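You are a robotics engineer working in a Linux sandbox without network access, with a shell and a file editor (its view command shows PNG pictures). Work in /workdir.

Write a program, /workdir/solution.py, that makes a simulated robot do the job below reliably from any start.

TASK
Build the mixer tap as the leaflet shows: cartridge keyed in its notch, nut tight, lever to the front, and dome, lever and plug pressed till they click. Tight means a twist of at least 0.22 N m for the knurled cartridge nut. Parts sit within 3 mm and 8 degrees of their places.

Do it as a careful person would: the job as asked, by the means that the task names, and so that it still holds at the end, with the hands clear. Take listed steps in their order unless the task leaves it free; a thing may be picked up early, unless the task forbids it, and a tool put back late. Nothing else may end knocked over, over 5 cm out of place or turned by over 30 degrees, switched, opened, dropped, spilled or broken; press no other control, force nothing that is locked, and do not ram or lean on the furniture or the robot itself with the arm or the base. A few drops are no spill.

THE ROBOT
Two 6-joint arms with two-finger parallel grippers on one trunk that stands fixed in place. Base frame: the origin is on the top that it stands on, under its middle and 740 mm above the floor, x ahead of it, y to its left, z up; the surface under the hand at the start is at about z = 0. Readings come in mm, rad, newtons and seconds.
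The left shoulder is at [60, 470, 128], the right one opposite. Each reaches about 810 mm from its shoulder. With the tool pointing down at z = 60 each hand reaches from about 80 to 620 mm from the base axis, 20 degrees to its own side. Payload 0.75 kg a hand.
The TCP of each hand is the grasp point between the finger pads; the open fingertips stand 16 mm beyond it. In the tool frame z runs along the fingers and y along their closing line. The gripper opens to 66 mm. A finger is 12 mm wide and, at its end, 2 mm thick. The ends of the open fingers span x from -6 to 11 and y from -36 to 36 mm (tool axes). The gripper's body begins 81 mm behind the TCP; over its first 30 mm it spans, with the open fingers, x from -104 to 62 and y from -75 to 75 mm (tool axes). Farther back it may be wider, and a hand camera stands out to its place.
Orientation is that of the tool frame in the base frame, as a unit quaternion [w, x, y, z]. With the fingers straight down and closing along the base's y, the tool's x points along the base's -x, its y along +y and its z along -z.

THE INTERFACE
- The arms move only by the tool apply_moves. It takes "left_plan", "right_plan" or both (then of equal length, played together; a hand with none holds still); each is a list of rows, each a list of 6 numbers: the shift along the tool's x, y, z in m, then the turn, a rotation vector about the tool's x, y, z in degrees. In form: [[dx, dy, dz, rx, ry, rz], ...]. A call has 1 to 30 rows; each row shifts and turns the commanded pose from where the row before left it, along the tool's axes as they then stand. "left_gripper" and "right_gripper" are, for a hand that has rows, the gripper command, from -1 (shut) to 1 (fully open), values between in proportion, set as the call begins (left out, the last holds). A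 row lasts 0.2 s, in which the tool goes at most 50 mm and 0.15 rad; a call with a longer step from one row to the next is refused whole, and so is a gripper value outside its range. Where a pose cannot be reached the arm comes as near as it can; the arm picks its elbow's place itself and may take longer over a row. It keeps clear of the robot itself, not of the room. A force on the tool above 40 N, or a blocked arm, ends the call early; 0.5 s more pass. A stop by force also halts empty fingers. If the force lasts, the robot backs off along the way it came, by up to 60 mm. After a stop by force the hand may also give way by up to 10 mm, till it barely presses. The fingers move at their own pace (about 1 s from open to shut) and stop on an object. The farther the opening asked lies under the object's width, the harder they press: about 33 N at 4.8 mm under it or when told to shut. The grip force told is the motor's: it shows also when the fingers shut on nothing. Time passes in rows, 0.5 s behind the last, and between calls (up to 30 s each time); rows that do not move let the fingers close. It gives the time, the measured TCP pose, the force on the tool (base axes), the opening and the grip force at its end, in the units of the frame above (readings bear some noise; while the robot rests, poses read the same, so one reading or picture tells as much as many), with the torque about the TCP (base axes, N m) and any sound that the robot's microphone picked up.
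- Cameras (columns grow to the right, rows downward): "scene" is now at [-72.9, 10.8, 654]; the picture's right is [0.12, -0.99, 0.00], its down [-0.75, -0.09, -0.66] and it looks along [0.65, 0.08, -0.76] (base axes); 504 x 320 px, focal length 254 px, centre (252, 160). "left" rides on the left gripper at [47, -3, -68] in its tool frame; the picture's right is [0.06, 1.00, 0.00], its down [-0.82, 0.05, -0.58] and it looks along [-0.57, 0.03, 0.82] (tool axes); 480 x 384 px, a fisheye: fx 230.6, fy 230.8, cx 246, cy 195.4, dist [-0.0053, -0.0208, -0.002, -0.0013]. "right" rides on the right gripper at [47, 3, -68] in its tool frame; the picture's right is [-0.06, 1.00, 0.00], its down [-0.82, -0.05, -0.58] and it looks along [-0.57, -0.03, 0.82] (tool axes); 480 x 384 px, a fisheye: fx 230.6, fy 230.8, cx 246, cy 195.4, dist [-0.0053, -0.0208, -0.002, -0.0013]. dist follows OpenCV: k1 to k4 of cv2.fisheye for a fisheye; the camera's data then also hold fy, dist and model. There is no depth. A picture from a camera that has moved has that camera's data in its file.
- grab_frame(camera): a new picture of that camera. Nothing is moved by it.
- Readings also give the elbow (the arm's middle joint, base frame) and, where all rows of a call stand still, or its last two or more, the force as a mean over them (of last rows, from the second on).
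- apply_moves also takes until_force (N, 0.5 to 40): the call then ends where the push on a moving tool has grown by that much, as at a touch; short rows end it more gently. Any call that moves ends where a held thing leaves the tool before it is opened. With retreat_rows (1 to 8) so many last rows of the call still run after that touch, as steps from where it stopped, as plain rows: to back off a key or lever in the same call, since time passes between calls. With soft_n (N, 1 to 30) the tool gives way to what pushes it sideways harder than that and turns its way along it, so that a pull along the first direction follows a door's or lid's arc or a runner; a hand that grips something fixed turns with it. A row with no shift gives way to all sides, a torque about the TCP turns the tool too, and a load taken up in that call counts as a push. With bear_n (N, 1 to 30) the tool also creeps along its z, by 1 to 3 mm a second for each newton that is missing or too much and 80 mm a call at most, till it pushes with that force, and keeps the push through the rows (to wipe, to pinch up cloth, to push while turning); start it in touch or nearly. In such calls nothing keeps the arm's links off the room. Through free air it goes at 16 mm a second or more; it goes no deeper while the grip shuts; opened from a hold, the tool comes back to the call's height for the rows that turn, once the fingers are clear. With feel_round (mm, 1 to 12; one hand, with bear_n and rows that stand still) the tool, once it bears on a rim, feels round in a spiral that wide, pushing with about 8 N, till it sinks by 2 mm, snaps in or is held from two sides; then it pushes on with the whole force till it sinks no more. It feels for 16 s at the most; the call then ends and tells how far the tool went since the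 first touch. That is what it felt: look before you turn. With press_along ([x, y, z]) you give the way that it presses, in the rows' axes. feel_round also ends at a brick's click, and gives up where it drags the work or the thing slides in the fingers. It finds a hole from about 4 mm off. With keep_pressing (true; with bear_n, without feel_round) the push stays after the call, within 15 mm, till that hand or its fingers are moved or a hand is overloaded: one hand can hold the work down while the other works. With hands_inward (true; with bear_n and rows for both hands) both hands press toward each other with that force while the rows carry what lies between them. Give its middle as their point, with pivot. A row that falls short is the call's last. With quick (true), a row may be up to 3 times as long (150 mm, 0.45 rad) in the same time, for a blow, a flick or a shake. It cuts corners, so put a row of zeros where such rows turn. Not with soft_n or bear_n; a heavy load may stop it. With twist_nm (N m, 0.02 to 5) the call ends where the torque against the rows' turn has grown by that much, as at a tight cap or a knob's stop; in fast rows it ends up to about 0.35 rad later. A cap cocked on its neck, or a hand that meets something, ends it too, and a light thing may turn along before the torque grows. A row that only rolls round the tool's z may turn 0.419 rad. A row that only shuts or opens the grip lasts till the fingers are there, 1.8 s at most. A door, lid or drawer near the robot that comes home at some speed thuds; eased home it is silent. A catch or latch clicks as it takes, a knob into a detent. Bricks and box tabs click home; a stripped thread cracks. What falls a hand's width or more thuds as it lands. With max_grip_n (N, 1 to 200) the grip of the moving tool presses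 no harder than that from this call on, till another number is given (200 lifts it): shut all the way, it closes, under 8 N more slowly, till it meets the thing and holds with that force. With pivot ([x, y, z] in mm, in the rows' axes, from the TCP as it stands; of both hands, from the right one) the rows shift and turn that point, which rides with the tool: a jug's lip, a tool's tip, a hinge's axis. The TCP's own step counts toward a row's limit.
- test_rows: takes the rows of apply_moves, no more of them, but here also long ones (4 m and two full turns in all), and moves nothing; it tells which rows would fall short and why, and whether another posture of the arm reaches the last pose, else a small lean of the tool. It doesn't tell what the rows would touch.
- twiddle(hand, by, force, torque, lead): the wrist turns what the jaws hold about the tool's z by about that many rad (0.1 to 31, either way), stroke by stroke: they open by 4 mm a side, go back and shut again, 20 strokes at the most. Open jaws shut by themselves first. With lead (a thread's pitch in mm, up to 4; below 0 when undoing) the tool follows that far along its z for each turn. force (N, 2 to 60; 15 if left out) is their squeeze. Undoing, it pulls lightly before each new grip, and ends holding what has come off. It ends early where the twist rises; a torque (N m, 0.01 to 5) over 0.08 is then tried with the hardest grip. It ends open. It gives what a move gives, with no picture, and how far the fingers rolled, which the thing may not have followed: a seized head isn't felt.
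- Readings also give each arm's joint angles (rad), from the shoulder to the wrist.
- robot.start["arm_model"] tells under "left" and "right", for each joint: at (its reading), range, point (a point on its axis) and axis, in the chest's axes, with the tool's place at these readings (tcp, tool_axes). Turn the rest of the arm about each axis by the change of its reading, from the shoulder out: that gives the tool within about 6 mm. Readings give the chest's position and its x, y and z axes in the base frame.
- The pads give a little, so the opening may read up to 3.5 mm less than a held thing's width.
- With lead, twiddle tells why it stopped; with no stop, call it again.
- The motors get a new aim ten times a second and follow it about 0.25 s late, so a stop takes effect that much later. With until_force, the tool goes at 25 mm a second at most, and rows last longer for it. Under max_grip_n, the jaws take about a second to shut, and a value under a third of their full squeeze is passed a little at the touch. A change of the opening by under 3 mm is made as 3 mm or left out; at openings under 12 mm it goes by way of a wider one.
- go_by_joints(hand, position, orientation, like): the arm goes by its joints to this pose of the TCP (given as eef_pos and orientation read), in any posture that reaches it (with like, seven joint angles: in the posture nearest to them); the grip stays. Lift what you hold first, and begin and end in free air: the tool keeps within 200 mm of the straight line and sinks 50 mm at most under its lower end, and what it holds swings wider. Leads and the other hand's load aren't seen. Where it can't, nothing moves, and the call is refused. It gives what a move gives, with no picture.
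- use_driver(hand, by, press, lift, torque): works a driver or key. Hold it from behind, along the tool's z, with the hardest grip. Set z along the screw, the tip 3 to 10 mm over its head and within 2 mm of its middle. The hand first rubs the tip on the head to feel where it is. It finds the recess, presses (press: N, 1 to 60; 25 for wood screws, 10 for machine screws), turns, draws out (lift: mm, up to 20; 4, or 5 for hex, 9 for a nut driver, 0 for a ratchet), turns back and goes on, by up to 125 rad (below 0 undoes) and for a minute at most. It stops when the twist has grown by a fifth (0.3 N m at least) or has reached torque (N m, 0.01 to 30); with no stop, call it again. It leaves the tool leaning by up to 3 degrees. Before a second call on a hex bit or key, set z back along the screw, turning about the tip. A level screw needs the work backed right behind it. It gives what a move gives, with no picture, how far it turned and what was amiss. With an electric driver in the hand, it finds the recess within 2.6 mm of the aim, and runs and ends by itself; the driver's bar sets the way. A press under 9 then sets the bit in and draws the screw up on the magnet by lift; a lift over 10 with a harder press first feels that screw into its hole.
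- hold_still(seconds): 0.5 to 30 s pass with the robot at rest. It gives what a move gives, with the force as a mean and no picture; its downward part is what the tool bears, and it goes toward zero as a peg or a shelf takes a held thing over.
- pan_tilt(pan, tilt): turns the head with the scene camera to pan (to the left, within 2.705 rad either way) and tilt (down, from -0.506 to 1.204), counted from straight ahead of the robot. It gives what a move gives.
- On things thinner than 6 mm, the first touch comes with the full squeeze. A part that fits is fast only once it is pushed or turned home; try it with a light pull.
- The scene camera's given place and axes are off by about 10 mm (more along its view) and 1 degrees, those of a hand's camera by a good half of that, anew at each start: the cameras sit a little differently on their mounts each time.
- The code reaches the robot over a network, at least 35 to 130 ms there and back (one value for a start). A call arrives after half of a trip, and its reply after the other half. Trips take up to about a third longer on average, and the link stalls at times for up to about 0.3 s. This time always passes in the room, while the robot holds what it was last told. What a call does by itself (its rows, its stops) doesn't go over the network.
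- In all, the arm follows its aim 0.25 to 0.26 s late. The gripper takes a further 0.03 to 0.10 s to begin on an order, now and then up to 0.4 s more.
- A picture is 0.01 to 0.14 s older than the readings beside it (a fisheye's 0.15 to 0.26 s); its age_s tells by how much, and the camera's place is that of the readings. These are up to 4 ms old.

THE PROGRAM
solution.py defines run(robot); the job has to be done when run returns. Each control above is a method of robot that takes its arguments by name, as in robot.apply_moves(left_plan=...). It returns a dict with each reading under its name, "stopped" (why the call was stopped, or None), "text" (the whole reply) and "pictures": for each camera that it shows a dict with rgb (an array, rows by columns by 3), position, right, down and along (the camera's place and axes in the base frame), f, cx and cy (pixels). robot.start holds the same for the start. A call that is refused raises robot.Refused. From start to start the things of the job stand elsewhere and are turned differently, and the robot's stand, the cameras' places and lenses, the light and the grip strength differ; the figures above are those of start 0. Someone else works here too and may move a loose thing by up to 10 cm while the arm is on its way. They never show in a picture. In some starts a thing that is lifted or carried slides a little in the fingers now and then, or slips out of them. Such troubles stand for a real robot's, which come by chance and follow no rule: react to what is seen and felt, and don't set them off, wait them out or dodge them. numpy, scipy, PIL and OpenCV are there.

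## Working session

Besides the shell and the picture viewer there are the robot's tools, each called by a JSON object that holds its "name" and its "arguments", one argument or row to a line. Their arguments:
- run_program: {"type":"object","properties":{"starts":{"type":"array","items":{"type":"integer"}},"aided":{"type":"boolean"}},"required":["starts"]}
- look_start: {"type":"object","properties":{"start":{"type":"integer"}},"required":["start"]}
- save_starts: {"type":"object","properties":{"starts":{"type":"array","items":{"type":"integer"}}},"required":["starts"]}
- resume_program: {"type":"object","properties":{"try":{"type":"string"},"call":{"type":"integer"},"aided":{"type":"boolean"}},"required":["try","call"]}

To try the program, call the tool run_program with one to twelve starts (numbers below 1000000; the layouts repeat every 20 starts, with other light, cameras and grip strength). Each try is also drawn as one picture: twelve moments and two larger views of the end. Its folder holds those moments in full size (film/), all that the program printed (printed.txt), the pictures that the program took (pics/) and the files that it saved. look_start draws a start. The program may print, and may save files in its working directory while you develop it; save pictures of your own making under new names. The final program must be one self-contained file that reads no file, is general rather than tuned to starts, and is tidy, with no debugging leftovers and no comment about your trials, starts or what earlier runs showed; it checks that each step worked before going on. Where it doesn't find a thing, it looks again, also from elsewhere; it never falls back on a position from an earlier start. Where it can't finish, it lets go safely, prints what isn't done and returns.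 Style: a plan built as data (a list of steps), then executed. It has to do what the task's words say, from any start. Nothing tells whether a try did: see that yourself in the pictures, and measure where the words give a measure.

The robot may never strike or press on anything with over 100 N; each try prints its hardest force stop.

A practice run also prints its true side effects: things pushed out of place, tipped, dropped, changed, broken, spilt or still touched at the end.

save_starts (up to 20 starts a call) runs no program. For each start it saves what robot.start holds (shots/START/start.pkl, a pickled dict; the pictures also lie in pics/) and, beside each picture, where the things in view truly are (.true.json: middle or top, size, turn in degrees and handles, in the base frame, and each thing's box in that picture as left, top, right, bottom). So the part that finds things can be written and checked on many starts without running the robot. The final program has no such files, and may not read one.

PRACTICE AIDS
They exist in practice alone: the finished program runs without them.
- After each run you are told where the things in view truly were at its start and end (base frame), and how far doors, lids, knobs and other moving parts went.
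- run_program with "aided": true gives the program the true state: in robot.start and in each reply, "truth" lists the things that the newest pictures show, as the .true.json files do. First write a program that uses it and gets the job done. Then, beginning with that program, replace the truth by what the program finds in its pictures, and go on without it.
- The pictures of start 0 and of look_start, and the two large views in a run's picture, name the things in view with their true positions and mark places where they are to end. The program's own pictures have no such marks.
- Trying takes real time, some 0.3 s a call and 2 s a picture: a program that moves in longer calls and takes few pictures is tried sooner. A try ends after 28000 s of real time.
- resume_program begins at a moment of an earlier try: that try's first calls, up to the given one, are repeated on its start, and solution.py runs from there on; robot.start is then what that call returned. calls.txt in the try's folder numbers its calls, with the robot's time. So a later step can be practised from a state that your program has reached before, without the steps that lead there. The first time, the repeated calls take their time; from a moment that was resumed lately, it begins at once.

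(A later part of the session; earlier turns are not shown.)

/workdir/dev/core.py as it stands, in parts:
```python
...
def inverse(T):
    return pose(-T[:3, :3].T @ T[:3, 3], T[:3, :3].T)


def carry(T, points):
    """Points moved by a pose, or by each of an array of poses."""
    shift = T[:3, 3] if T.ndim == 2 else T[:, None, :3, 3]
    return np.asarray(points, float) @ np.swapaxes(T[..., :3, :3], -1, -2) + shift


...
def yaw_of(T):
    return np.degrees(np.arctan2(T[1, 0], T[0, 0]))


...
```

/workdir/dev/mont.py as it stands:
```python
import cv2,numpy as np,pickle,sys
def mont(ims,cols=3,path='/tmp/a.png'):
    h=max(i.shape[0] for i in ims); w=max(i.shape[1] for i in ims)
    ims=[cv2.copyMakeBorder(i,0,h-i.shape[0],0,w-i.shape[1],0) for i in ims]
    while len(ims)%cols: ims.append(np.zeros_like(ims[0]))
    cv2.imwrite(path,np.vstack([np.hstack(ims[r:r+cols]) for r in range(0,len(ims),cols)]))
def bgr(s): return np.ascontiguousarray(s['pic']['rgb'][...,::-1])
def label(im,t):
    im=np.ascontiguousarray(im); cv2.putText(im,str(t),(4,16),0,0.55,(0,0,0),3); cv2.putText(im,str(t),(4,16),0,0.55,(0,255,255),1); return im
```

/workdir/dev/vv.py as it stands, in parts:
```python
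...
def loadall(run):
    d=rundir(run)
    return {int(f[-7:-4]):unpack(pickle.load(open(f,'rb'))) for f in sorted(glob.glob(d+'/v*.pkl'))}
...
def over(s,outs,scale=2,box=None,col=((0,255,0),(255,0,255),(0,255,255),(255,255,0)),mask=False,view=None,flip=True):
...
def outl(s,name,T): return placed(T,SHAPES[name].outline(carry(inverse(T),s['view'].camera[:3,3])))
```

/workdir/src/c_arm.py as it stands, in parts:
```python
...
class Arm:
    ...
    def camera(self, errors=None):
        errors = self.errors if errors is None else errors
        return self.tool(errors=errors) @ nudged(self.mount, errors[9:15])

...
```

```bash
cd /workdir; for r in 032_start11:373 032_start11:513 032_start0:61; do sed -n "/^#${r#*:} /,/^#$((${r#*:}+3)) /p" runs/${r%:*}/replies.txt | grep "^#\|_width\|_grip_f\|stopped\|heard" | cut -c1-150 | sed 's/\[\[.*//' | tr '\n' ' '; echo; echo; done;  grep -v "survey\|route\| look " runs/032_start0/log.txt | cut -c1-165 | sed -n '/CHECKPOINT step7/,/CHECKPOINT step8/p' | sed -n '1,28p;36,70p'
```

```text
#373 apply_moves {'right_plan':  left_width: 66.0 left_grip_force: 0.1 right_width: 0.0 right_grip_force: 21.1 stopped in row 8 (right hand): the held thing left the tool; the commanded pose is now the measured one #374 apply_moves {'left_plan':  left_width: 66.0 left_grip_force: 0.0 right_width: 0.0 right_grip_force: 21.1 #375 apply_moves {'right_plan':  left_width: 66.0 left_grip_force: 0.1 right_width: 0.0 right_grip_force: 21.0 #376 apply_moves {'right_plan':  

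#513 apply_moves {'right_plan':  left_width: 66.0 left_grip_force: 0.0 right_width: 0.0 right_grip_force: 19.6 stopped in row 4 (right hand): the held thing left the tool; the commanded pose is now the measured one #514 apply_moves {'left_plan':  left_width: 66.0 left_grip_force: 0.0 right_width: 0.0 right_grip_force: 20.2 #515 apply_moves {'right_plan':  left_width: 66.0 left_grip_force: 0.0 right_width: 0.0 right_grip_force: 19.0 #516 apply_moves {'right_plan':  

#61 apply_moves {'left_plan':  left_width: 41.5 left_grip_force: 32.9 right_width: 66.0 right_grip_force: 0.1 stopped in row 4 (left hand): the held thing left the tool; the commanded pose is now the measured one #62 apply_moves {'left_plan':  left_width: 41.8 left_grip_force: 33.0 right_width: 66.0 right_grip_force: 0.0 #63 apply_moves {'left_plan':  left_width: 41.5 left_grip_force: 32.4 right_width: 66.0 right_grip_force: 0.0 #65 apply_moves {'left_plan':  left_width: 41.5 left_grip_force: 33.3 right_width: 66.0 right_grip_force: 0.1 #66 apply_moves {'left_plan':  left_width: 55.8 left_grip_force: 0.0 right_width: 66.0 right_grip_force: 0.1 #67 apply_moves {'left_plan':  left_width: 55.8 left_grip_force: 0.0 right_width: 66.0 right_grip_force: 0.1 #68 apply_moves {'right_plan':  left_width: 55.8 left_grip_force: 0.1 right_width: 66.0 right_grip_force: 0.0 #69 apply_moves {'left_plan':  left_width: 55.8 left_grip_force: 0.0 right_width: 66.0 right_grip_force: 0.1 #70 go_by_joints {'hand': 'left', 'position': [233.35955712362832, 339.7678267371433, 265.7827055108688], 'like': [0.642, -0.485, 0.0, 1.922, 0.002, 1 left_width: 55.8 left_grip_force: 0.1 right_width: 66.0 right_grip_force: 0.1 #71 apply_moves {'right_plan':  left_width: 55.8 left_grip_force: 0.1 right_width: 66.0 right_grip_force: 0.1 #72 apply_moves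 {'right_plan':  left_width: 55.8 left_grip_force: 0.0 right_width: 66.0 right_grip_force: 0.0 #73 go_by_joints {'hand': 'right', 'position': [230.48969943624869, -314.9634907865982, 265.82506958081296], 'like': [0.705, -0.435, 0.0, 1.885, 0.038 left_width: 55.8 left_grip_force: 0.1 right_width: 66.0 right_grip_force: 0.0 #74 apply_moves {'left_plan':  left_width: 65.6 left_grip_force: 0.0 right_width: 66.0 right_grip_force: 0.1 #75 apply_moves {'left_plan':  left_width: 65.6 left_grip_force: 0.0 right_width: 66.0 right_grip_force: 0.0 #76 apply_moves {'left_plan':  left_width: 65.6 left_grip_force: 0.0 right_width: 66.0 right_grip_force: 0.0 #78 apply_moves {'left_plan':  left_width: 65.6 left_grip_force: 0.1 right_width: 66.0 right_grip_force: 0.1 #79 apply_moves {'left_plan':  left_width: 65.6 left_grip_force: 0.1 right_width: 66.0 right_grip_force: 0.1 #81 apply_moves {'left_plan':  left_width: 65.6 left_grip_force: 0.2 right_width: 66.0 right_grip_force: 0.0 #83 apply_moves {'left_plan':  left_width: 65.6 left_grip_force: 0.1 right_width: 66.0 right_grip_force: 0.1 #85 apply_moves {'left_plan':  left_width: 65.6 left_grip_force: 0.0 right_width: 66.0 right_grip_force: 0.1 #87 apply_moves {'left_plan':  left_width: 65.6 left_grip_force: 0.1 right_width: 66.0 right_grip_force: 0.0 #88 go_by_joints {'hand': 'left', 'position': [232.8121364741997, 338.7659002143415, 266.65346974614533], 'like': [0.656, -0.468, 0.0, 1.906, -0.007,  left_width: 65.6 left_grip_force: 0.1 right_width: 66.0 right_grip_force: 0.1 #89 apply_moves {'right_plan':  left_width: 65.6 left_grip_force: 0.1 right_width: 66.0 right_grip_force: 0.0 #90 apply_moves {'right_plan':  left_width: 65.6 left_grip_force: 0.1 right_width: 66.0 right_grip_force: 0.0 #92 apply_moves {'right_plan':  left_width: 65.6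 left_grip_force: 0.1 right_width: 66.0 right_grip_force: 0.0 #93 apply_moves {'right_plan':  left_width: 65.6 left_grip_force: 0.0 right_width: 66.0 right_grip_force: 0.0 #95 apply_moves {'right_plan':  left_width: 65.6 left_grip_force: 0.2 right_width: 66.0 right_grip_force: 0.0 #97 apply_moves {'right_plan':  left_width: 65.6 left_grip_force: 0.1 right_width: 66.0 right_grip_force: 0.0 #99 apply_moves {'right_plan':  left_width: 65.6 left_grip_force: 0.2 right_width: 66.0 right_grip_force: 0.1 #101 apply_moves {'left_plan':  left_width: 65.6 left_grip_force: 0.1 right_width: 66.0 right_grip_force: 0.1 #102 apply_moves {'right_plan':  left_width: 65.6 left_grip_force: 0.1 right_width: 66.0 right_grip_force: 0.0 #103 go_by_joints {'hand': 'right', 'position': [231.22611011379672, -317.8836611365606, 267.1487011747024], 'like': [0.695, -0.44, 0.0, 1.885, 0.037, left_width: 65.6 left_grip_force: 0.1 right_width: 66.0 right_grip_force: 0.0 #104 apply_moves {'left_plan':  left_width: 65.6 left_grip_force: 0.1 right_width: 66.0 right_grip_force: 0.0 #105 apply_moves {'left_plan':  left_width: 65.6 left_grip_force: 0.1 right_width: 66.0 right_grip_force: 0.0 #107 apply_moves {'left_plan':  left_width: 65.6 left_grip_force: 0.0 right_width: 66.0 right_grip_force: 0.1 #109 apply_moves {'left_plan':  left_width: 65.6 left_grip_force: 0.0 right_width: 66.0 right_grip_force: 0.0 #110 apply_moves {'left_plan':  left_width: 65.6 left_grip_force: 0.0 right_width: 66.0 right_grip_force: 0.0 #112 apply_moves {'left_plan':  left_width: 56.1 left_grip_force: 33.2 right_width: 66.0 right_grip_force: 0.0 #114 apply_moves {'left_plan':  left_width: 56.1 left_grip_force: 32.6 right_width: 66.0 right_grip_force: 0.1 #116 apply_moves {'left_plan':  left_width: 56.1 left_grip_force: 32.8 right_width: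 66.0 right_grip_force: 0.0 #118 apply_moves {'left_plan':  left_width: 56.1 left_grip_force: 33.0 right_width: 66.0 right_grip_force: 0.1 #120 apply_moves {'left_plan':  left_width: 56.1 left_grip_force: 32.8 right_width: 66.0 right_grip_force: 0.1 #121 apply_moves {'left_plan':  left_width: 56.1 left_grip_force: 32.7 right_width: 66.0 right_grip_force: 0.1 #123 apply_moves {'left_plan':  left_width: 56.1 left_grip_force: 33.0 right_width: 66.0 right_grip_force: 0.0 #124 apply_moves {'left_plan':  left_width: 56.1 left_grip_force: 32.9 right_width: 66.0 right_grip_force: 0.0 #125 apply_moves {'left_plan':  left_width: 56.1 left_grip_force: 32.4 right_width: 66.0 right_grip_force: 0.0 #127 apply_moves {'left_plan':  left_width: 56.1 left_grip_force: 32.9 right_width: 66.0 right_grip_force: 0.0 #128 apply_moves {'left_plan':  left_width: 56.1 left_grip_force: 32.6 right_width: 66.0 right_grip_force: 0.0 #129 apply_moves {'left_plan':  left_width: 56.1 left_grip_force: 33.0 right_width: 66.0 right_grip_force: 0.2 #130 apply_moves {'left_plan':  left_width: 66.0 left_grip_force: 0.1 right_width: 66.0 right_grip_force: 0.2 #131 apply_moves {'left_plan':  left_width: 66.0 left_grip_force: 0.1 right_width: 66.0 right_grip_force: 0.0 #133 apply_moves {'left_plan':  left_width: 66.0 left_grip_force: 0.1 right_width: 66.0 right_grip_force: 0.0 #135 apply_moves {'left_plan':  left_width: 47.9 left_grip_force: 0.1 right_width: 66.0 right_grip_force: 0.0 #136 apply_moves {'left_plan':  left_width: 47.9 left_grip_force: 0.1 right_width: 66.0 right_grip_force: 0.0 #137 apply_moves {'left_plan':  left_width: 47.9 left_grip_force: 0.1 right_width: 66.0 right_grip_force: 0.1 #138 apply_moves {'left_plan':  left_width: 47.9 left_grip_force: 0.0 right_width: 66.0 right_grip_force: 0.2 #139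 apply_moves {'left_plan':  left_width: 47.9 left_grip_force: 0.0 right_width: 66.0 right_grip_force: 0.1 #140 apply_moves {'left_plan':  left_width: 47.9 left_grip_force: 0.0 right_width: 66.0 right_grip_force: 0.1 #141 apply_moves {'left_plan':  left_width: 47.9 left_grip_force: 0.0 right_width: 66.0 right_grip_force: 0.0 #142 apply_moves {'left_plan':  left_width: 47.9 left_grip_force: 0.0 right_width: 66.0 right_grip_force: 0.2 #143 apply_moves {'left_plan':  left_width: 47.9 left_grip_force: 0.0 right_width: 66.0 right_grip_force: 0.0 #144 apply_moves {'left_plan':  left_width: 47.9 left_grip_force: 0.1 right_width: 66.0 right_grip_force: 0.1 #145 apply_moves {'left_plan':  left_width: 47.9 left_grip_force: 0.0 right_width: 66.0 right_grip_force: 0.1 #146 apply_moves {'left_plan':  left_width: 47.9 left_grip_force: 0.1 right_width: 66.0 right_grip_force: 0.0 #147 apply_moves {'left_plan':  left_width: 61.9 left_grip_force: 0.0 right_width: 66.0 right_grip_force: 0.0 #148 apply_moves {'left_plan':  left_width: 61.9 left_grip_force: 0.0 right_width: 66.0 right_grip_force: 0.1 #150 apply_moves {'left_plan':  left_width: 66.0 left_grip_force: 0.0 right_width: 66.0 right_grip_force: 0.1 #151 apply_moves {'left_plan':  left_width: 66.0 left_grip_force: 0.1 right_width: 66.0 right_grip_force: 0.1 #152 apply_moves {'left_plan':  left_width: 66.0 left_grip_force: 0.0 right_width: 66.0 right_grip_force: 0.1 #154 apply_moves {'left_plan':  left_width: 66.0 left_grip_force: 0.1 right_width: 66.0 right_grip_force: 0.1 #156 apply_moves {'left_plan':  left_width: 66.0 left_grip_force: 0.1 right_width: 66.0 right_grip_force: 0.0 #157 apply_moves {'left_plan':  left_width: 66.0 left_grip_force: 0.1 right_width: 66.0 right_grip_force: 0.1 #159 apply_moves {'left_plan':  left_width: 55.8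 left_grip_force: 33.7 right_width: 66.0 right_grip_force: 0.1 #161 apply_moves {'left_plan':  left_width: 55.8 left_grip_force: 32.9 right_width: 66.0 right_grip_force: 0.0 #163 apply_moves {'left_plan':  left_width: 55.8 left_grip_force: 33.0 right_width: 66.0 right_grip_force: 0.0 #165 apply_moves {'left_plan':  left_width: 55.8 left_grip_force: 32.8 right_width: 66.0 right_grip_force: 0.1 #167 apply_moves {'left_plan':  left_width: 55.8 left_grip_force: 32.9 right_width: 66.0 right_grip_force: 0.0 #169 apply_moves {'left_plan':  left_width: 55.8 left_grip_force: 32.5 right_width: 66.0 right_grip_force: 0.1 #170 apply_moves {'left_plan':  left_width: 55.8 left_grip_force: 32.3 right_width: 66.0 right_grip_force: 0.1 #172 apply_moves {'left_plan':  left_width: 55.8 left_grip_force: 33.7 right_width: 66.0 right_grip_force: 0.2 #173 apply_moves {'left_plan':  left_width: 55.8 left_grip_force: 33.0 right_width: 66.0 right_grip_force: 0.1 #175 apply_moves {'left_plan':  left_width: 55.8 left_grip_force: 32.6 right_width: 66.0 right_grip_force: 0.1 #176 apply_moves {'left_plan':  left_width: 55.8 left_grip_force: 33.2 right_width: 66.0 right_grip_force: 0.2 #177 apply_moves {'left_plan':  left_width: 55.8 left_grip_force: 33.2 right_width: 66.0 right_grip_force: 0.1 #179 apply_moves {'left_plan':  left_width: 55.8 left_grip_force: 32.7 right_width: 66.0 right_grip_force: 0.1 #180 apply_moves {'left_plan':  left_width: 55.8 left_grip_force: 32.4 right_width: 66.0 right_grip_force: 0.1 #181 apply_moves {'left_plan':  left_width: 55.8 left_grip_force: 33.1 right_width: 66.0 right_grip_force: 0.1 #182 apply_moves {'left_plan':  left_width: 55.8 left_grip_force: 33.3 right_width: 66.0 right_grip_force: 0.0 #183 apply_moves {'left_plan':  left_width: 65.6 left_grip_force: 0.1 right_width: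 66.0 right_grip_force: 0.1 #184 apply_moves {'left_plan':  left_width: 65.6 left_grip_force: 0.0 right_width: 66.0 right_grip_force: 0.1 #186 apply_moves {'left_plan':  left_width: 65.6 left_grip_force: 0.1 right_width: 66.0 right_grip_force: 0.1 #187 apply_moves {'left_plan':  left_width: 65.6 left_grip_force: 0.0 right_width: 66.0 right_grip_force: 0.1 #188 apply_moves {'left_plan':  left_width: 65.6 left_grip_force: 0.1 right_width: 66.0 right_grip_force: 0.0 #190 apply_moves {'left_plan':  left_width: 65.6 left_grip_force: 0.0 right_width: 66.0 right_grip_force: 0.0 #192 apply_moves {'left_plan':  left_width: 65.6 left_grip_force: 0.1 right_width: 66.0 right_grip_force: 0.0 #193 apply_moves {'left_plan':  left_width: 65.6 left_grip_force: 0.2 right_width: 66.0 right_grip_force: 0.0 #194 apply_moves {'left_plan':  left_width: 65.6 left_grip_force: 0.1 right_width: 66.0 right_grip_force: 0.1 #196 apply_moves {'left_plan':  left_width: 56.1 left_grip_force: 32.9 right_width: 66.0 right_grip_force: 0.0 #198 apply_moves {'left_plan':  left_width: 56.1 left_grip_force: 33.4 right_width: 66.0 right_grip_force: 0.1 #200 apply_moves {'left_plan':  left_width: 56.1 left_grip_force: 32.9 right_width: 66.0 right_grip_force: 0.0 #202 apply_moves {'left_plan':  left_width: 56.1 left_grip_force: 32.3 right_width: 66.0 right_grip_force: 0.1 #204 apply_moves {'left_plan':  left_width: 56.1 left_grip_force: 32.5 right_width: 66.0 right_grip_force: 0.1 #205 apply_moves {'left_plan':  left_width: 56.1 left_grip_force: 32.9 right_width: 66.0 right_grip_force: 0.1 #207 apply_moves {'left_plan':  left_width: 56.1 left_grip_force: 32.8 right_width: 66.0 right_grip_force: 0.0 #208 apply_moves {'left_plan':  left_width: 56.1 left_grip_force: 33.7 right_width: 66.0 right_grip_force: 0.1 #209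 apply_moves {'left_plan':  left_width: 56.1 left_grip_force: 32.7 right_width: 66.0 right_grip_force: 0.2 #211 apply_moves {'left_plan':  left_width: 56.1 left_grip_force: 33.0 right_width: 66.0 right_grip_force: 0.0 #212 apply_moves {'left_plan':  left_width: 56.1 left_grip_force: 33.4 right_width: 66.0 right_grip_force: 0.0 #213 apply_moves {'left_plan':  left_width: 66.0 left_grip_force: 0.2 right_width: 66.0 right_grip_force: 0.0 #214 apply_moves {'left_plan':  left_width: 66.0 left_grip_force: 0.1 right_width: 66.0 right_grip_force: 0.0 #216 apply_moves {'right_plan':  left_width: 66.0 left_grip_force: 0.0 right_width: 56.1 right_grip_force: 0.0 #217 apply_moves {'left_plan':  left_width: 66.0 left_grip_force: 0.0 right_width: 56.1 right_grip_force: 0.0 #218 go_by_joints {'hand': 'left', 'position': [234.9479064337989, 338.25238217167873, 270.038595111322], 'like': [0.653, -0.463, 0.0, 1.892, -0.007,  left_width: 66.0 left_grip_force: 0.1 right_width: 56.1 right_grip_force: 0.1 #219 apply_moves {'right_plan':  left_width: 66.0 left_grip_force: 0.1 right_width: 56.1 right_grip_force: 0.1 #220 apply_moves {'right_plan':  left_width: 66.0 left_grip_force: 0.1 right_width: 56.1 right_grip_force: 0.0 #222 apply_moves {'right_plan':  left_width: 66.0 left_grip_force: 0.0 right_width: 56.1 right_grip_force: 0.1 #224 apply_moves {'right_plan':  left_width: 66.0 left_grip_force: 0.0 right_width: 56.1 right_grip_force: 0.1 #225 apply_moves {'right_plan':  left_width: 66.0 left_grip_force: 0.1 right_width: 56.1 right_grip_force: 0.1 #226 apply_moves {'right_plan':  left_width: 66.0 left_grip_force: 0.1 right_width: 56.1 right_grip_force: 0.1 #228 apply_moves {'right_plan':  left_width: 66.0 left_grip_force: 0.0 right_width: 33.0 right_grip_force: 33.2 #230 apply_moves {'right_plan':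  left_width: 66.0 left_grip_force: 0.1 right_width: 33.0 right_grip_force: 33.4 #232 apply_< truncated 22829 characters >ply_moves {'left_plan':  left_width: 66.0 left_grip_force: 0.1 right_width: 65.6 right_grip_force: 0.1 #482 apply_moves {'left_plan':  left_width: 66.0 left_grip_force: 0.0 right_width: 65.6 right_grip_force: 0.1 #483 apply_moves {'left_plan':  left_width: 66.0 left_grip_force: 0.0 right_width: 65.6 right_grip_force: 0.1 #485 apply_moves {'left_plan':  left_width: 66.0 left_grip_force: 0.1 right_width: 65.6 right_grip_force: 0.2 #487 apply_moves {'left_plan':  left_width: 66.0 left_grip_force: 0.0 right_width: 65.6 right_grip_force: 0.1 #488 go_by_joints {'hand': 'left', 'position': [235.2604031055866, 337.1065581941569, 266.47959844330546], 'like': [0.66, -0.461, 0.0, 1.901, -0.012,  left_width: 66.0 left_grip_force: 0.0 right_width: 65.6 right_grip_force: 0.0 #489 apply_moves {'right_plan':  left_width: 66.0 left_grip_force: 0.1 right_width: 65.6 right_grip_force: 0.0 #490 apply_moves {'right_plan':  left_width: 66.0 left_grip_force: 0.0 right_width: 65.6 right_grip_force: 0.0 #492 apply_moves {'right_plan':  left_width: 66.0 left_grip_force: 0.1 right_width: 65.6 right_grip_force: 0.0 #494 apply_moves {'right_plan':  left_width: 66.0 left_grip_force: 0.2 right_width: 65.6 right_grip_force: 0.1 #495 apply_moves {'right_plan':  left_width: 66.0 left_grip_force: 0.1 right_width: 65.6 right_grip_force: 0.1 #497 apply_moves {'right_plan':  left_width: 66.0 left_grip_force: 0.0 right_width: 65.6 right_grip_force: 0.1 #499 apply_moves {'right_plan':  left_width: 66.0 left_grip_force: 0.0 right_width: 65.6 right_grip_force: 0.0 #500 apply_moves {'right_plan':  left_width: 66.0 left_grip_force: 0.1 right_width: 65.6 right_grip_force: 0.0 #502 apply_moves {'right_plan':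  left_width: 66.0 left_grip_force: 0.1 right_width: 65.6 right_grip_force: 0.1 #504 apply_moves {'right_plan':  left_width: 66.0 left_grip_force: 0.0 right_width: 65.6 right_grip_force: 0.0 #505 apply_moves {'right_plan':  left_width: 66.0 left_grip_force: 0.0 right_width: 65.6 right_grip_force: 0.0 #506 apply_moves {'right_plan':  left_width: 66.0 left_grip_force: 0.0 right_width: 65.6 right_grip_force: 0.0 #507 apply_moves {'right_plan':  left_width: 66.0 left_grip_force: 0.2 right_width: 65.6 right_grip_force: 0.1 #509 apply_moves {'right_plan':  left_width: 66.0 left_grip_force: 0.0 right_width: 40.8 right_grip_force: 33.2 #511 apply_moves {'right_plan':  left_width: 66.0 left_grip_force: 0.2 right_width: 40.5 right_grip_force: 33.0 #513 apply_moves {'right_plan':  left_width: 66.0 left_grip_force: 0.1 right_width: 40.5 right_grip_force: 33.0 #515 apply_moves {'right_plan':  left_width: 66.0 left_grip_force: 0.1 right_width: 40.5 right_grip_force: 32.9 #517 apply_moves {'right_plan':  left_width: 66.0 left_grip_force: 0.1 right_width: 40.5 right_grip_force: 32.6 #518 apply_moves {'right_plan':  left_width: 66.0 left_grip_force: 0.1 right_width: 40.5 right_grip_force: 32.2 #520 apply_moves {'right_plan':  left_width: 66.0 left_grip_force: 0.0 right_width: 40.5 right_grip_force: 33.2 #521 apply_moves {'right_plan':  left_width: 66.0 left_grip_force: 0.1 right_width: 40.5 right_grip_force: 32.8 #522 apply_moves {'right_plan':  left_width: 66.0 left_grip_force: 0.0 right_width: 40.5 right_grip_force: 32.8 #524 apply_moves {'right_plan':  left_width: 66.0 left_grip_force: 0.1 right_width: 40.5 right_grip_force: 32.8 #525 apply_moves {'right_plan':  left_width: 66.0 left_grip_force: 0.1 right_width: 40.5 right_grip_force: 32.6 #526 apply_moves {'right_plan':  left_width: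 66.0 left_grip_force: 0.1 right_width: 40.5 right_grip_force: 32.8 #527 apply_moves {'right_plan':  left_width: 66.0 left_grip_force: 0.1 right_width: 40.5 right_grip_force: 32.6 #528 apply_moves {'right_plan':  left_width: 66.0 left_grip_force: 0.0 right_width: 40.5 right_grip_force: 32.3 #529 apply_moves {'right_plan':  left_width: 66.0 left_grip_force: 0.1 right_width: 40.8 right_grip_force: 33.0 heard: snap #530 apply_moves {'right_plan':  left_width: 66.0 left_grip_force: 0.0 right_width: 40.8 right_grip_force: 33.3 #531 apply_moves {'right_plan':  left_width: 66.0 left_grip_force: 0.0 right_width: 54.7 right_grip_force: 0.1 #532 apply_moves {'right_plan':  left_width: 66.0 left_grip_force: 0.0 right_width: 54.7 right_grip_force: 0.0 #534 apply_moves {'right_plan':  left_width: 66.0 left_grip_force: 0.0 right_width: 39.8 right_grip_force: 0.1 #535 apply_moves {'right_plan':  left_width: 66.0 left_grip_force: 0.1 right_width: 39.8 right_grip_force: 0.2 #536 apply_moves {'right_plan':  left_width: 66.0 left_grip_force: 0.1 right_width: 39.8 right_grip_force: 0.1 #538 apply_moves {'right_plan':  left_width: 66.0 left_grip_force: 0.2 right_width: 39.8 right_grip_force: 0.1 #540 apply_moves {'right_plan':  left_width: 66.0 left_grip_force: 0.1 right_width: 39.8 right_grip_force: 0.0 #541 apply_moves {'right_plan':  left_width: 66.0 left_grip_force: 0.1 right_width: 39.8 right_grip_force: 0.1 #543 apply_moves {'right_plan':  left_width: 66.0 left_grip_force: 0.1 right_width: 16.3 right_grip_force: 33.5 #545 apply_moves {'right_plan':  left_width: 66.0 left_grip_force: 0.1 right_width: 16.3 right_grip_force: 32.3 #547 apply_moves {'right_plan':  left_width: 66.0 left_grip_force: 0.1 right_width: 16.3 right_grip_force: 32.7 #549 apply_moves {'right_plan':  left_width: 66.0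 left_grip_force: 0.1 right_width: 16.3 right_grip_force: 33.0 #551 apply_moves {'right_plan':  left_width: 66.0 left_grip_force: 0.1 right_width: 16.3 right_grip_force: 32.9 #552 apply_moves {'right_plan':  left_width: 66.0 left_grip_force: 0.0 right_width: 16.3 right_grip_force: 33.1 #554 apply_moves {'right_plan':  left_width: 66.0 left_grip_force: 0.1 right_width: 16.3 right_grip_force: 32.4 #555 apply_moves {'right_plan':  left_width: 66.0 left_grip_force: 0.1 right_width: 16.3 right_grip_force: 33.0 #556 apply_moves {'right_plan':  left_width: 66.0 left_grip_force: 0.0 right_width: 16.3 right_grip_force: 33.1 #558 apply_moves {'right_plan':  left_width: 66.0 left_grip_force: 0.0 right_width: 16.3 right_grip_force: 32.8 #559 apply_moves {'right_plan':  left_width: 66.0 left_grip_force: 0.1 right_width: 16.3 right_grip_force: 32.8 #560 apply_moves {'right_plan':  left_width: 66.0 left_grip_force: 0.1 right_width: 16.3 right_grip_force: 32.7 #561 apply_moves {'right_plan':  left_width: 66.0 left_grip_force: 0.0 right_width: 16.3 right_grip_force: 32.9 heard: snap #562 apply_moves {'right_plan':  left_width: 66.0 left_grip_force: 0.0 right_width: 16.3 right_grip_force: 33.1 #563 apply_moves {'right_plan':  left_width: 66.0 left_grip_force: 0.1 right_width: 30.3 right_grip_force: 0.1 #564 apply_moves {'right_plan':  left_width: 66.0 left_grip_force: 0.1 right_width: 30.3 right_grip_force: 0.1 #566 apply_moves {'right_plan':  left_width: 66.0 left_grip_force: 0.1 right_width: 51.3 right_grip_force: 0.2 #567 apply_moves {'right_plan':  left_width: 66.0 left_grip_force: 0.0 right_width: 51.3 right_grip_force: 0.0 #568 apply_moves {'right_plan':  left_width: 66.0 left_grip_force: 0.0 right_width: 51.3 right_grip_force: 0.0 #570 apply_moves {'right_plan':  left_width: 66.0 left_grip_force: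 0.1 right_width: 51.3 right_grip_force: 0.0 #571 apply_moves {'right_plan':  left_width: 66.0 left_grip_force: 0.0 right_width: 30.3 right_grip_force: 0.0 #572 apply_moves {'right_plan':  left_width: 66.0 left_grip_force: 0.1 right_width: 30.3 right_grip_force: 0.3 #573 apply_moves {'right_plan':  left_width: 66.0 left_grip_force: 0.0 right_width: 30.3 right_grip_force: 0.4 #574 apply_moves {'right_plan':  left_width: 66.0 left_grip_force: 0.1 right_width: 23.5 right_grip_force: 0.2 #575 apply_moves {'right_plan':  left_width: 66.0 left_grip_force: 0.1 right_width: 51.3 right_grip_force: 0.1 #576 apply_moves {'right_plan':  left_width: 66.0 left_grip_force: 0.0 right_width: 51.3 right_grip_force: 0.0 #578 apply_moves {'left_plan':  left_width: 44.9 left_grip_force: 0.0 right_width: 51.3 right_grip_force: 0.0 #579 apply_moves {'right_plan':  left_width: 44.9 left_grip_force: 0.1 right_width: 51.3 right_grip_force: 0.1 #580 go_by_joints {'hand': 'right', 'position': [231.072154379754, -314.28672333955234, 265.4482574858679], 'like': [0.703, -0.433, 0.0, 1.885, 0.04,  left_width: 44.9 left_grip_force: 0.0 right_width: 51.3 right_grip_force: 0.0 #581 apply_moves {'left_plan':  left_width: 44.9 left_grip_force: 0.1 right_width: 51.3 right_grip_force: 0.1 #582 apply_moves {'left_plan':  left_width: 44.9 left_grip_force: 0.1 right_width: 51.3 right_grip_force: 0.2 #584 apply_moves {'left_plan':  left_width: 44.9 left_grip_force: 0.1 right_width: 51.3 right_grip_force: 0.0 #585 apply_moves {'right_plan':  left_width: 44.9 left_grip_force: 0.1 right_width: 51.3 right_grip_force: 0.0 #586 apply_moves {'left_plan':  left_width: 44.9 left_grip_force: 0.1 right_width: 51.3 right_grip_force: 0.2 #587 go_by_joints {'hand': 'left', 'position': [234.82249479868332, 338.3295998196624, 264.1995290793462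], 'like': [0.653, -0.466, 0.0, 1.913, -0.007, left_width: 44.9 left_grip_force: 0.0 right_width: 51.3 right_grip_force: 0.1 #588 apply_moves {'right_plan':  left_width: 44.9 left_grip_force: 0.0 right_width: 51.3 right_grip_force: 0.1 #589 go_by_joints {'hand': 'right', 'position': [230.57212900242067, -315.4364371125971, 265.38862953032594], 'like': [0.705, -0.435, 0.0, 1.887, 0.03 left_width: 44.9 left_grip_force: 0.0 right_width: 51.3 right_grip_force: 0.0 

[393 532s] CHECKPOINT step7 call 393
[393 532s] plan lever right cost 22 room 17 end 180 hand yaw 124 lean 25
[397 540s]    spot [144.06 -62.44  21.53] [-1.69  1.52  1.75  5.2   5.31  1.68] 61 0.64 0.62 | ERR [-0.6  1.4 -2.8] tilt 10 dyaw 0
[399 541s]    spot [144.17 -63.62  20.65] [ 0.11 -1.18 -0.88 -2.17 -1.12  0.93] 57 0.58 0.56 | ERR [-0.   0.7 -2.1] tilt 10 dyaw 1
[402 544s]    spot [144.63 -63.45  21.19] [ 0.46  0.17  0.54 -0.07  0.89 -0.83] 56 0.56 0.54 | ERR [ 0.   0.9 -1.5] tilt 10 dyaw 0
[402 544s]    at [-0.05 -0.04  0.49 -0.22  0.98 -0.9 ]
[403 546s]    shut 40.8 32.9 [ 0.03  0.16  2.04 -0.23  0.93 -0.82]
[404 546s]    hold 40.8 [-0.12 -0.48  0.56  0.17  0.04  0.98] 42 0.53 0.51 tilt 10.2 | ERR [ 0.6  1.5 -1.7] tilt 9 dyaw -1
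[406 547s]    hold 40.8 [-0.12  0.17  0.52 -0.35  0.19  0.19] 35 0.43 0.42 tilt 0.5 | ERR [-0.7  1.3 -2.3] tilt 1 dyaw 0
[408 548s]    hold 40.8 [ 0.06 -0.21 -0.43  0.36 -0.1  -0.01] 42 0.53 0.51 tilt 0.2 | ERR [-0.5  1.5 -1.2] tilt 2 dyaw -0
[411 556s]    hold 40.8 [-0.13 -0.19  0.16  0.04  0.1   0.04] 41 0.5 0.49 tilt 0.2 | ERR [ 0.7  0.4 -2.5] tilt 2 dyaw -1
[411 556s]    axis cartridge [-0.53  0.07 92.46] 42 0.71
[414 558s]    hold 40.8 [ 5.27  0.51 -5.95  2.21  0.35  1.29] 49 0.64 0.61 tilt 1.5 | ERR [-6.3 -1.7  1.1] tilt 1 dyaw -3
[414 558s]    axis cartridge [-0.71  0.   92.31] 6 0.66
[415 560s]     over [  0.24   0.18 165.65] tilt 0.3 yaw 179.6 F [ 3.    6.35 -0.1 ] w 40.8
[416 560s]     down 158 [  0.57   0.43 162.38] tilt 0.9 yaw -179.7 F [1.79 5.77 6.2 ] w 40.8
[417 561s]     down 158 [  0.53   0.34 162.22] tilt 0.5 yaw -180.0 F [-2.91 -7.25  2.  ] w 40.8
[420 564s]    hold 40.8 [-1.15 -0.07  1.36 -0.26 -0.52  0.19] 47 0.61 0.58 tilt 0.4 | ERR [-4.7 -1.3 -0.2] tilt 1 dyaw -3
[420 564s]    axis cartridge [-0.58 -0.25 92.5 ] 19 0.77
[421 565s]     over [  0.36   0.75 166.37] tilt 0.4 yaw 179.8 F [1.14 2.58 0.3 ] w 40.8
[422 566s]     down 158 [  2.38   0.67 159.95] tilt 0.7 yaw 179.9 F [ 1.05  3.08 11.2 ] w 40.8
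[423 567s]     down 155 [  2.41   0.85 160.01] tilt 0.8 yaw -179.8 F [ 1.25  3.38 11.8 ] w 40.8
[426 569s]    hold 40.8 [-2.38  0.05  6.62  1.55 13.33  5.57] 39 0.5 0.48 tilt 13.4 | ERR [ 2.8  6.6 -3.2] tilt 9 dyaw -9
[426 569s]    axis cartridge [-0.69 -0.21 92.54] 27 0.78
[427 571s]     over [  1.02  -0.01 164.13] tilt 0.1 yaw 180.0 F [ 2.42  7.46 -0.6 ] w 40.8
[428 572s]     down 158 [  1.43  -0.33 158.27] tilt 0.7 yaw 180.0 F [1.6  6.38 0.8 ] w 40.8
[429 573s]     down 155 [  0.61  -0.46 155.72] tilt 0.1 yaw -179.7 F [-1.59 -5.48 -1.9 ] w 40.8
[430 573s]    hold 40.8 [-0.16 -0.7   0.16  1.83 -0.24 -0.45] 42 0.51 0.49 tilt 1.7 | ERR [ 3.2  7.6 -3.1] tilt 5 dyaw -8
[440 584s] TROUBLE lever the lever is not on the tap
[474 626s] found plug [  65.94 -244.02   12.07] yaw 0 tilt 0.9 0.65
[474 626s]    inspect lever [ -0.75  -0.82 152.38] tilt 7.4 yaw 178.4 97 0.41 [0.41 0.34 0.25] | ERR [0.6 4.6 3.8] tilt 15 dyaw -9
[498 664s] found plug [  66.26 -244.02   11.12] yaw 0 tilt 0.3 0.67
[498 664s]    inspect lever [ -0.83   0.28 152.76] tilt 12.0 yaw 179.5 208 0.45 [0.45 0.3  0.15] | ERR [-0.   3.5  2.5] tilt 15 dyaw -7
[498 664s] plan lever right cost 19 room 10 end 180 hand yaw 39 lean 25
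[501 672s]    spot [  0.59   0.26 152.49] [ 1.41 -0.02 -0.27  0.78 -6.94  2.94] 55 0.59 0.57 | ERR [ 0.2  1.3 -2.7] tilt 15 dyaw -5
[503 674s]    spot [ -0.07   0.23 152.56] [-0.66 -0.02  0.06 -0.57  1.79  2.87] 56 0.58 0.56 | ERR [ 0.2 -0.6 -1.3] tilt 15 dyaw -2
[508 678s]    spot [  0.09   0.9  152.27] [ 0.16  0.67 -0.29  0.35  0.32  0.54] 57 0.57 0.56 | ERR [ 0.5 -0.4 -1.4] tilt 15 dyaw -1
[508 678s]    at [ 0.04  1.34 -0.45  0.97  0.03  1.  ]
[509 680s]    shut 40.8 33.2 [ 0.88  0.59 -0.8   0.83 -0.09  1.13]
[510 680s]    hold 40.8 [-0.09 -0.37  0.53  0.35 -0.13  0.21] 51 0.59 0.57 tilt 16.0 | ERR [ 1.  -0.1 -1.8] tilt 15 dyaw -2
[512 682s]    hold 40.5 [ 0.22 -0.27 -0.24 -0.18  0.08  0.23] 47 0.54 0.52 tilt 0.5 | ERR [ 0.3 -0.1 -0.9] tilt 1 dyaw 0
[514 683s]    hold 40.5 [-0.35 -0.01  0.47  0.1  -0.3   0.31] 48 0.55 0.53 tilt 0.3 | ERR [ 0.3  0.2 -1.3] tilt 2 dyaw 0
[516 685s]    hold 40.5 [ 0.03  0.19 -0.06  0.7  -0.02 -0.  ] 51 0.6 0.58 tilt 0.9 | ERR [ 0.5  0.  -2.2] tilt 2 dyaw -0
[516 685s]    axis cartridge [-0.6  -0.4  92.39] 37 0.8
[519 687s]    hold 40.5 [ 0.29 -0.01 -0.35  0.1   0.14 -0.14] 49 0.58 0.56 tilt 0.1 | ERR [ 0.2  0.8 -1.3] tilt 1 dyaw 0
[519 687s]    axis cartridge [-0.89 -0.57 92.21] 17 0.73
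[520 688s]     over [  0.04   0.3  165.91] tilt 0.1 yaw 180.0 F [2.93 8.45 0.2 ] w 40.5
[521 689s]     down 158 [ -0.04  -0.27 157.06] tilt 0.2 yaw -180.0 F [2.99 5.95 0.5 ] w 40.5
[522 690s]     down 155 [  0.46  -0.04 155.92] tilt 0.4 yaw -179.9 F [1.59 5.68 1.2 ] w 40.5
[523 690s]    hold 40.5 [-0.18 -0.03  0.18 -0.08 -0.23  0.08] 50 0.59 0.57 tilt 0.6 | ERR [ 0.5  0.3 -1.5] tilt 1 dyaw -1
[524 691s]     down 151 [  0.53   0.25 148.26] tilt 0.3 yaw -179.9 F [ 0.17 -2.1  -0.2 ] w 40.5
[525 692s]     push 0 [  0.47   0.06 147.99] tilt 0.5 yaw 180.0 F [4.29 9.19 1.14] w 40.5
[526 694s]     push 4 [  0.46   0.19 147.78] tilt 0.4 yaw 179.9 F [-0.31 -3.11  2.68] w 40.5
[527 695s]     push 8 [  0.45   0.44 147.55] tilt 0.1 yaw 179.8 F [-1.72 -6.17  8.22] w 40.5
[528 697s]     push 12 [  0.32   0.64 147.27] tilt 0.2 yaw 179.7 F [ 1.44  1.96 16.05] w 40.5
[529 698s]    >> apply_moves {} None | heard: snap
[529 698s]     push 15 [  0.73   0.46 146.37] tilt 0.4 yaw 179.8 F [ 1.97  4.31 20.52] w 40.8
[533 702s]    inspect lever [ -0.35  -0.43 147.23] tilt 1.4 yaw 179.8 55 0.52 [0.51 0.29 0.31] | ERR [ 0.2 -0.2 -1.7] tilt 0 dyaw -0
[533 702s] CHECKPOINT step8 call 533
```

```bash
cd /workdir; grep "look.*lever" runs/032_start0/log.txt | cut -c1-60 | sed -n '4,9p'; grep "look.*lever" runs/032_start11/log.txt | cut -c1-60 | sed -n '1,3p'; cat > /tmp/t.py <<'E'
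import sys; sys.path.insert(0,'/workdir/dev')
from vv import *
S=loadall('032_start0'); ks=[k for k,s in S.items() if s['tag']=='hold lever'][3:5]
ims=[]
for k in ks:
    s=S[k];T=[T for n,T in s['parts'] if n=='lever'][0]
    ims.append(over(s,[],scale=3,box=(carry(T,[10,0,20]),100)))
    ims.append(over(s,[outl(s,'lever',T)],scale=3,box=(carry(T,[10,0,20]),100)))
mont(ims,2)
E
python /tmp/t.py
```

```text
[404 546s] look 104 hold lever (25, 0.39) [-0.1   0.02  0.01
[406 547s] look 105 hold lever (37, 0.49) [-0.18 -0.01 -0.07
[408 548s] look 106 hold lever (43, 0.63) [-0.21  0.03 -0.03
[411 556s] look 107 hold lever (79, 0.91) [ 0.3  -0.23  0.11
[414 558s] look 108 hold lever (80, 0.86) [ 0.03 -0.09 -0.05
[420 564s] look 109 hold lever (69, 0.88) [ 0.01  0.04  0.05
[458 616s] look 120 spot lever (38, 0.85) [ 0.21 -0.27  0.02
[460 618s] look 121 spot lever (35, 0.87) [-0.12 -0.06 -0.12
[463 620s] look 122 spot lever (27, 0.81) [ 0.1   0.08  0.11
```

View /tmp/a.png

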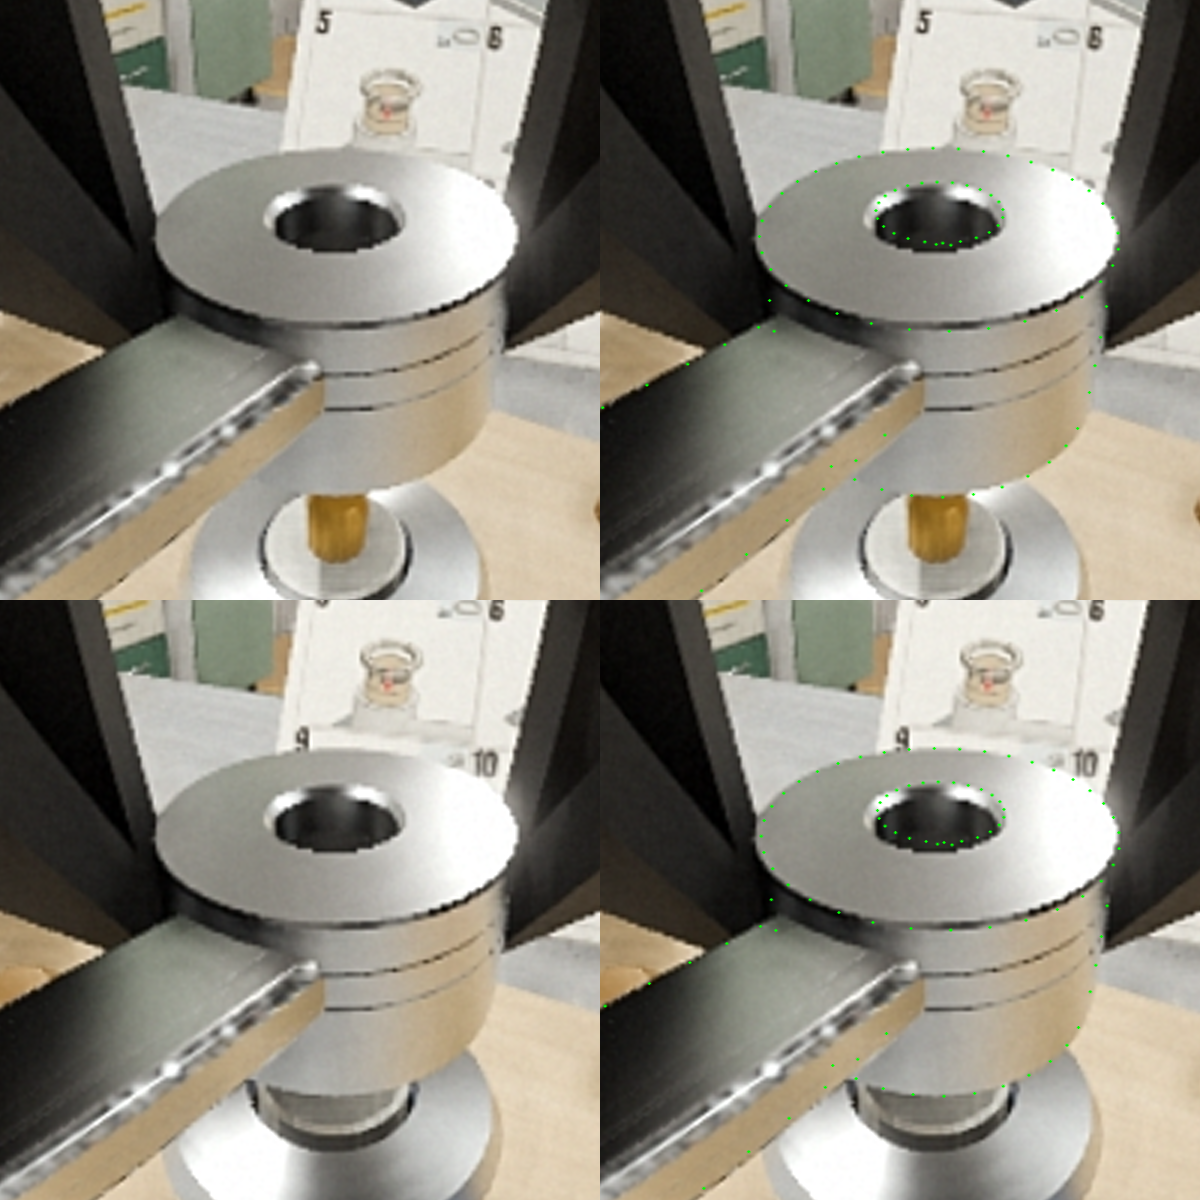

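```bash
cd /workdir; cat > /tmp/t.py <<'E'
import sys; sys.path.insert(0,'/workdir/dev')
from vv import *
ims=[]
for run in ('032_start0','032_start6','032_start11'):
    S=loadall(run)
    for k,s in S.items():
        if s['tag'] in('check lever','hold plug','check plug','turn lever','turn spout'):
            T=[T for n,T in s['parts'] if n=='lever'][0]
            e=carry(inverse(T),s['view'].camera[:3,3])
            if np.linalg.norm(e)<190 and T[2,3]<149: print(run,k,s['tag'],e.round(),T[:3,3],round(yaw_of(T)))
E
python /tmp/t.py
```

```text
032_start0 112 check lever [67. 50. 79.] [  0.19  -0.33 148.65] 180
032_start0 140 check lever [56. 40. 97.] [ -0.19  -0.16 146.74] 180
032_start0 147 hold plug [ 35.  63. 119.] [ -0.89  -0.57 148.  ] 180
032_start0 148 hold plug [ 34.  63. 103.] [ -0.7   -0.1  147.64] -180
032_start0 149 hold plug [34. 63. 91.] [ -0.81  -0.42 147.48] -179
032_start0 150 check plug [ 34.  65. 110.] [ -0.81  -0.42 147.48] -179
032_start6 112 check lever [51. 32. 96.] [  0.36   0.51 146.55] -180
032_start6 119 hold plug [ 27.  55. 123.] [  0.04   0.36 148.  ] -180
032_start6 120 hold plug [ 25.  53. 111.] [  0.03   0.73 147.49] -179
032_start6 121 hold plug [25. 54. 96.] [  0.62   0.63 147.29] -179
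032_start6 122 check plug [ 26.  55. 119.] [  0.62   0.63 147.29] -179
032_start6 123 turn spout [171.  43.  63.] [  0.62   0.63 147.29] -179
032_start11 158 check lever [ 43.  36. 102.] [ -1.68  -0.92 145.17] 180
032_start11 165 hold plug [ 31.  57. 123.] [ -1.72  -2.19 148.  ] -178
032_start11 166 hold plug [ 32.  56. 109.] [ -0.57  -1.26 147.55] -178
032_start11 167 hold plug [ 32.  56. 100.] [ -0.14  -0.22 146.83] -178
032_start11 168 check plug [ 31.  57. 120.] [ -0.14  -0.22 146.83] -178
```

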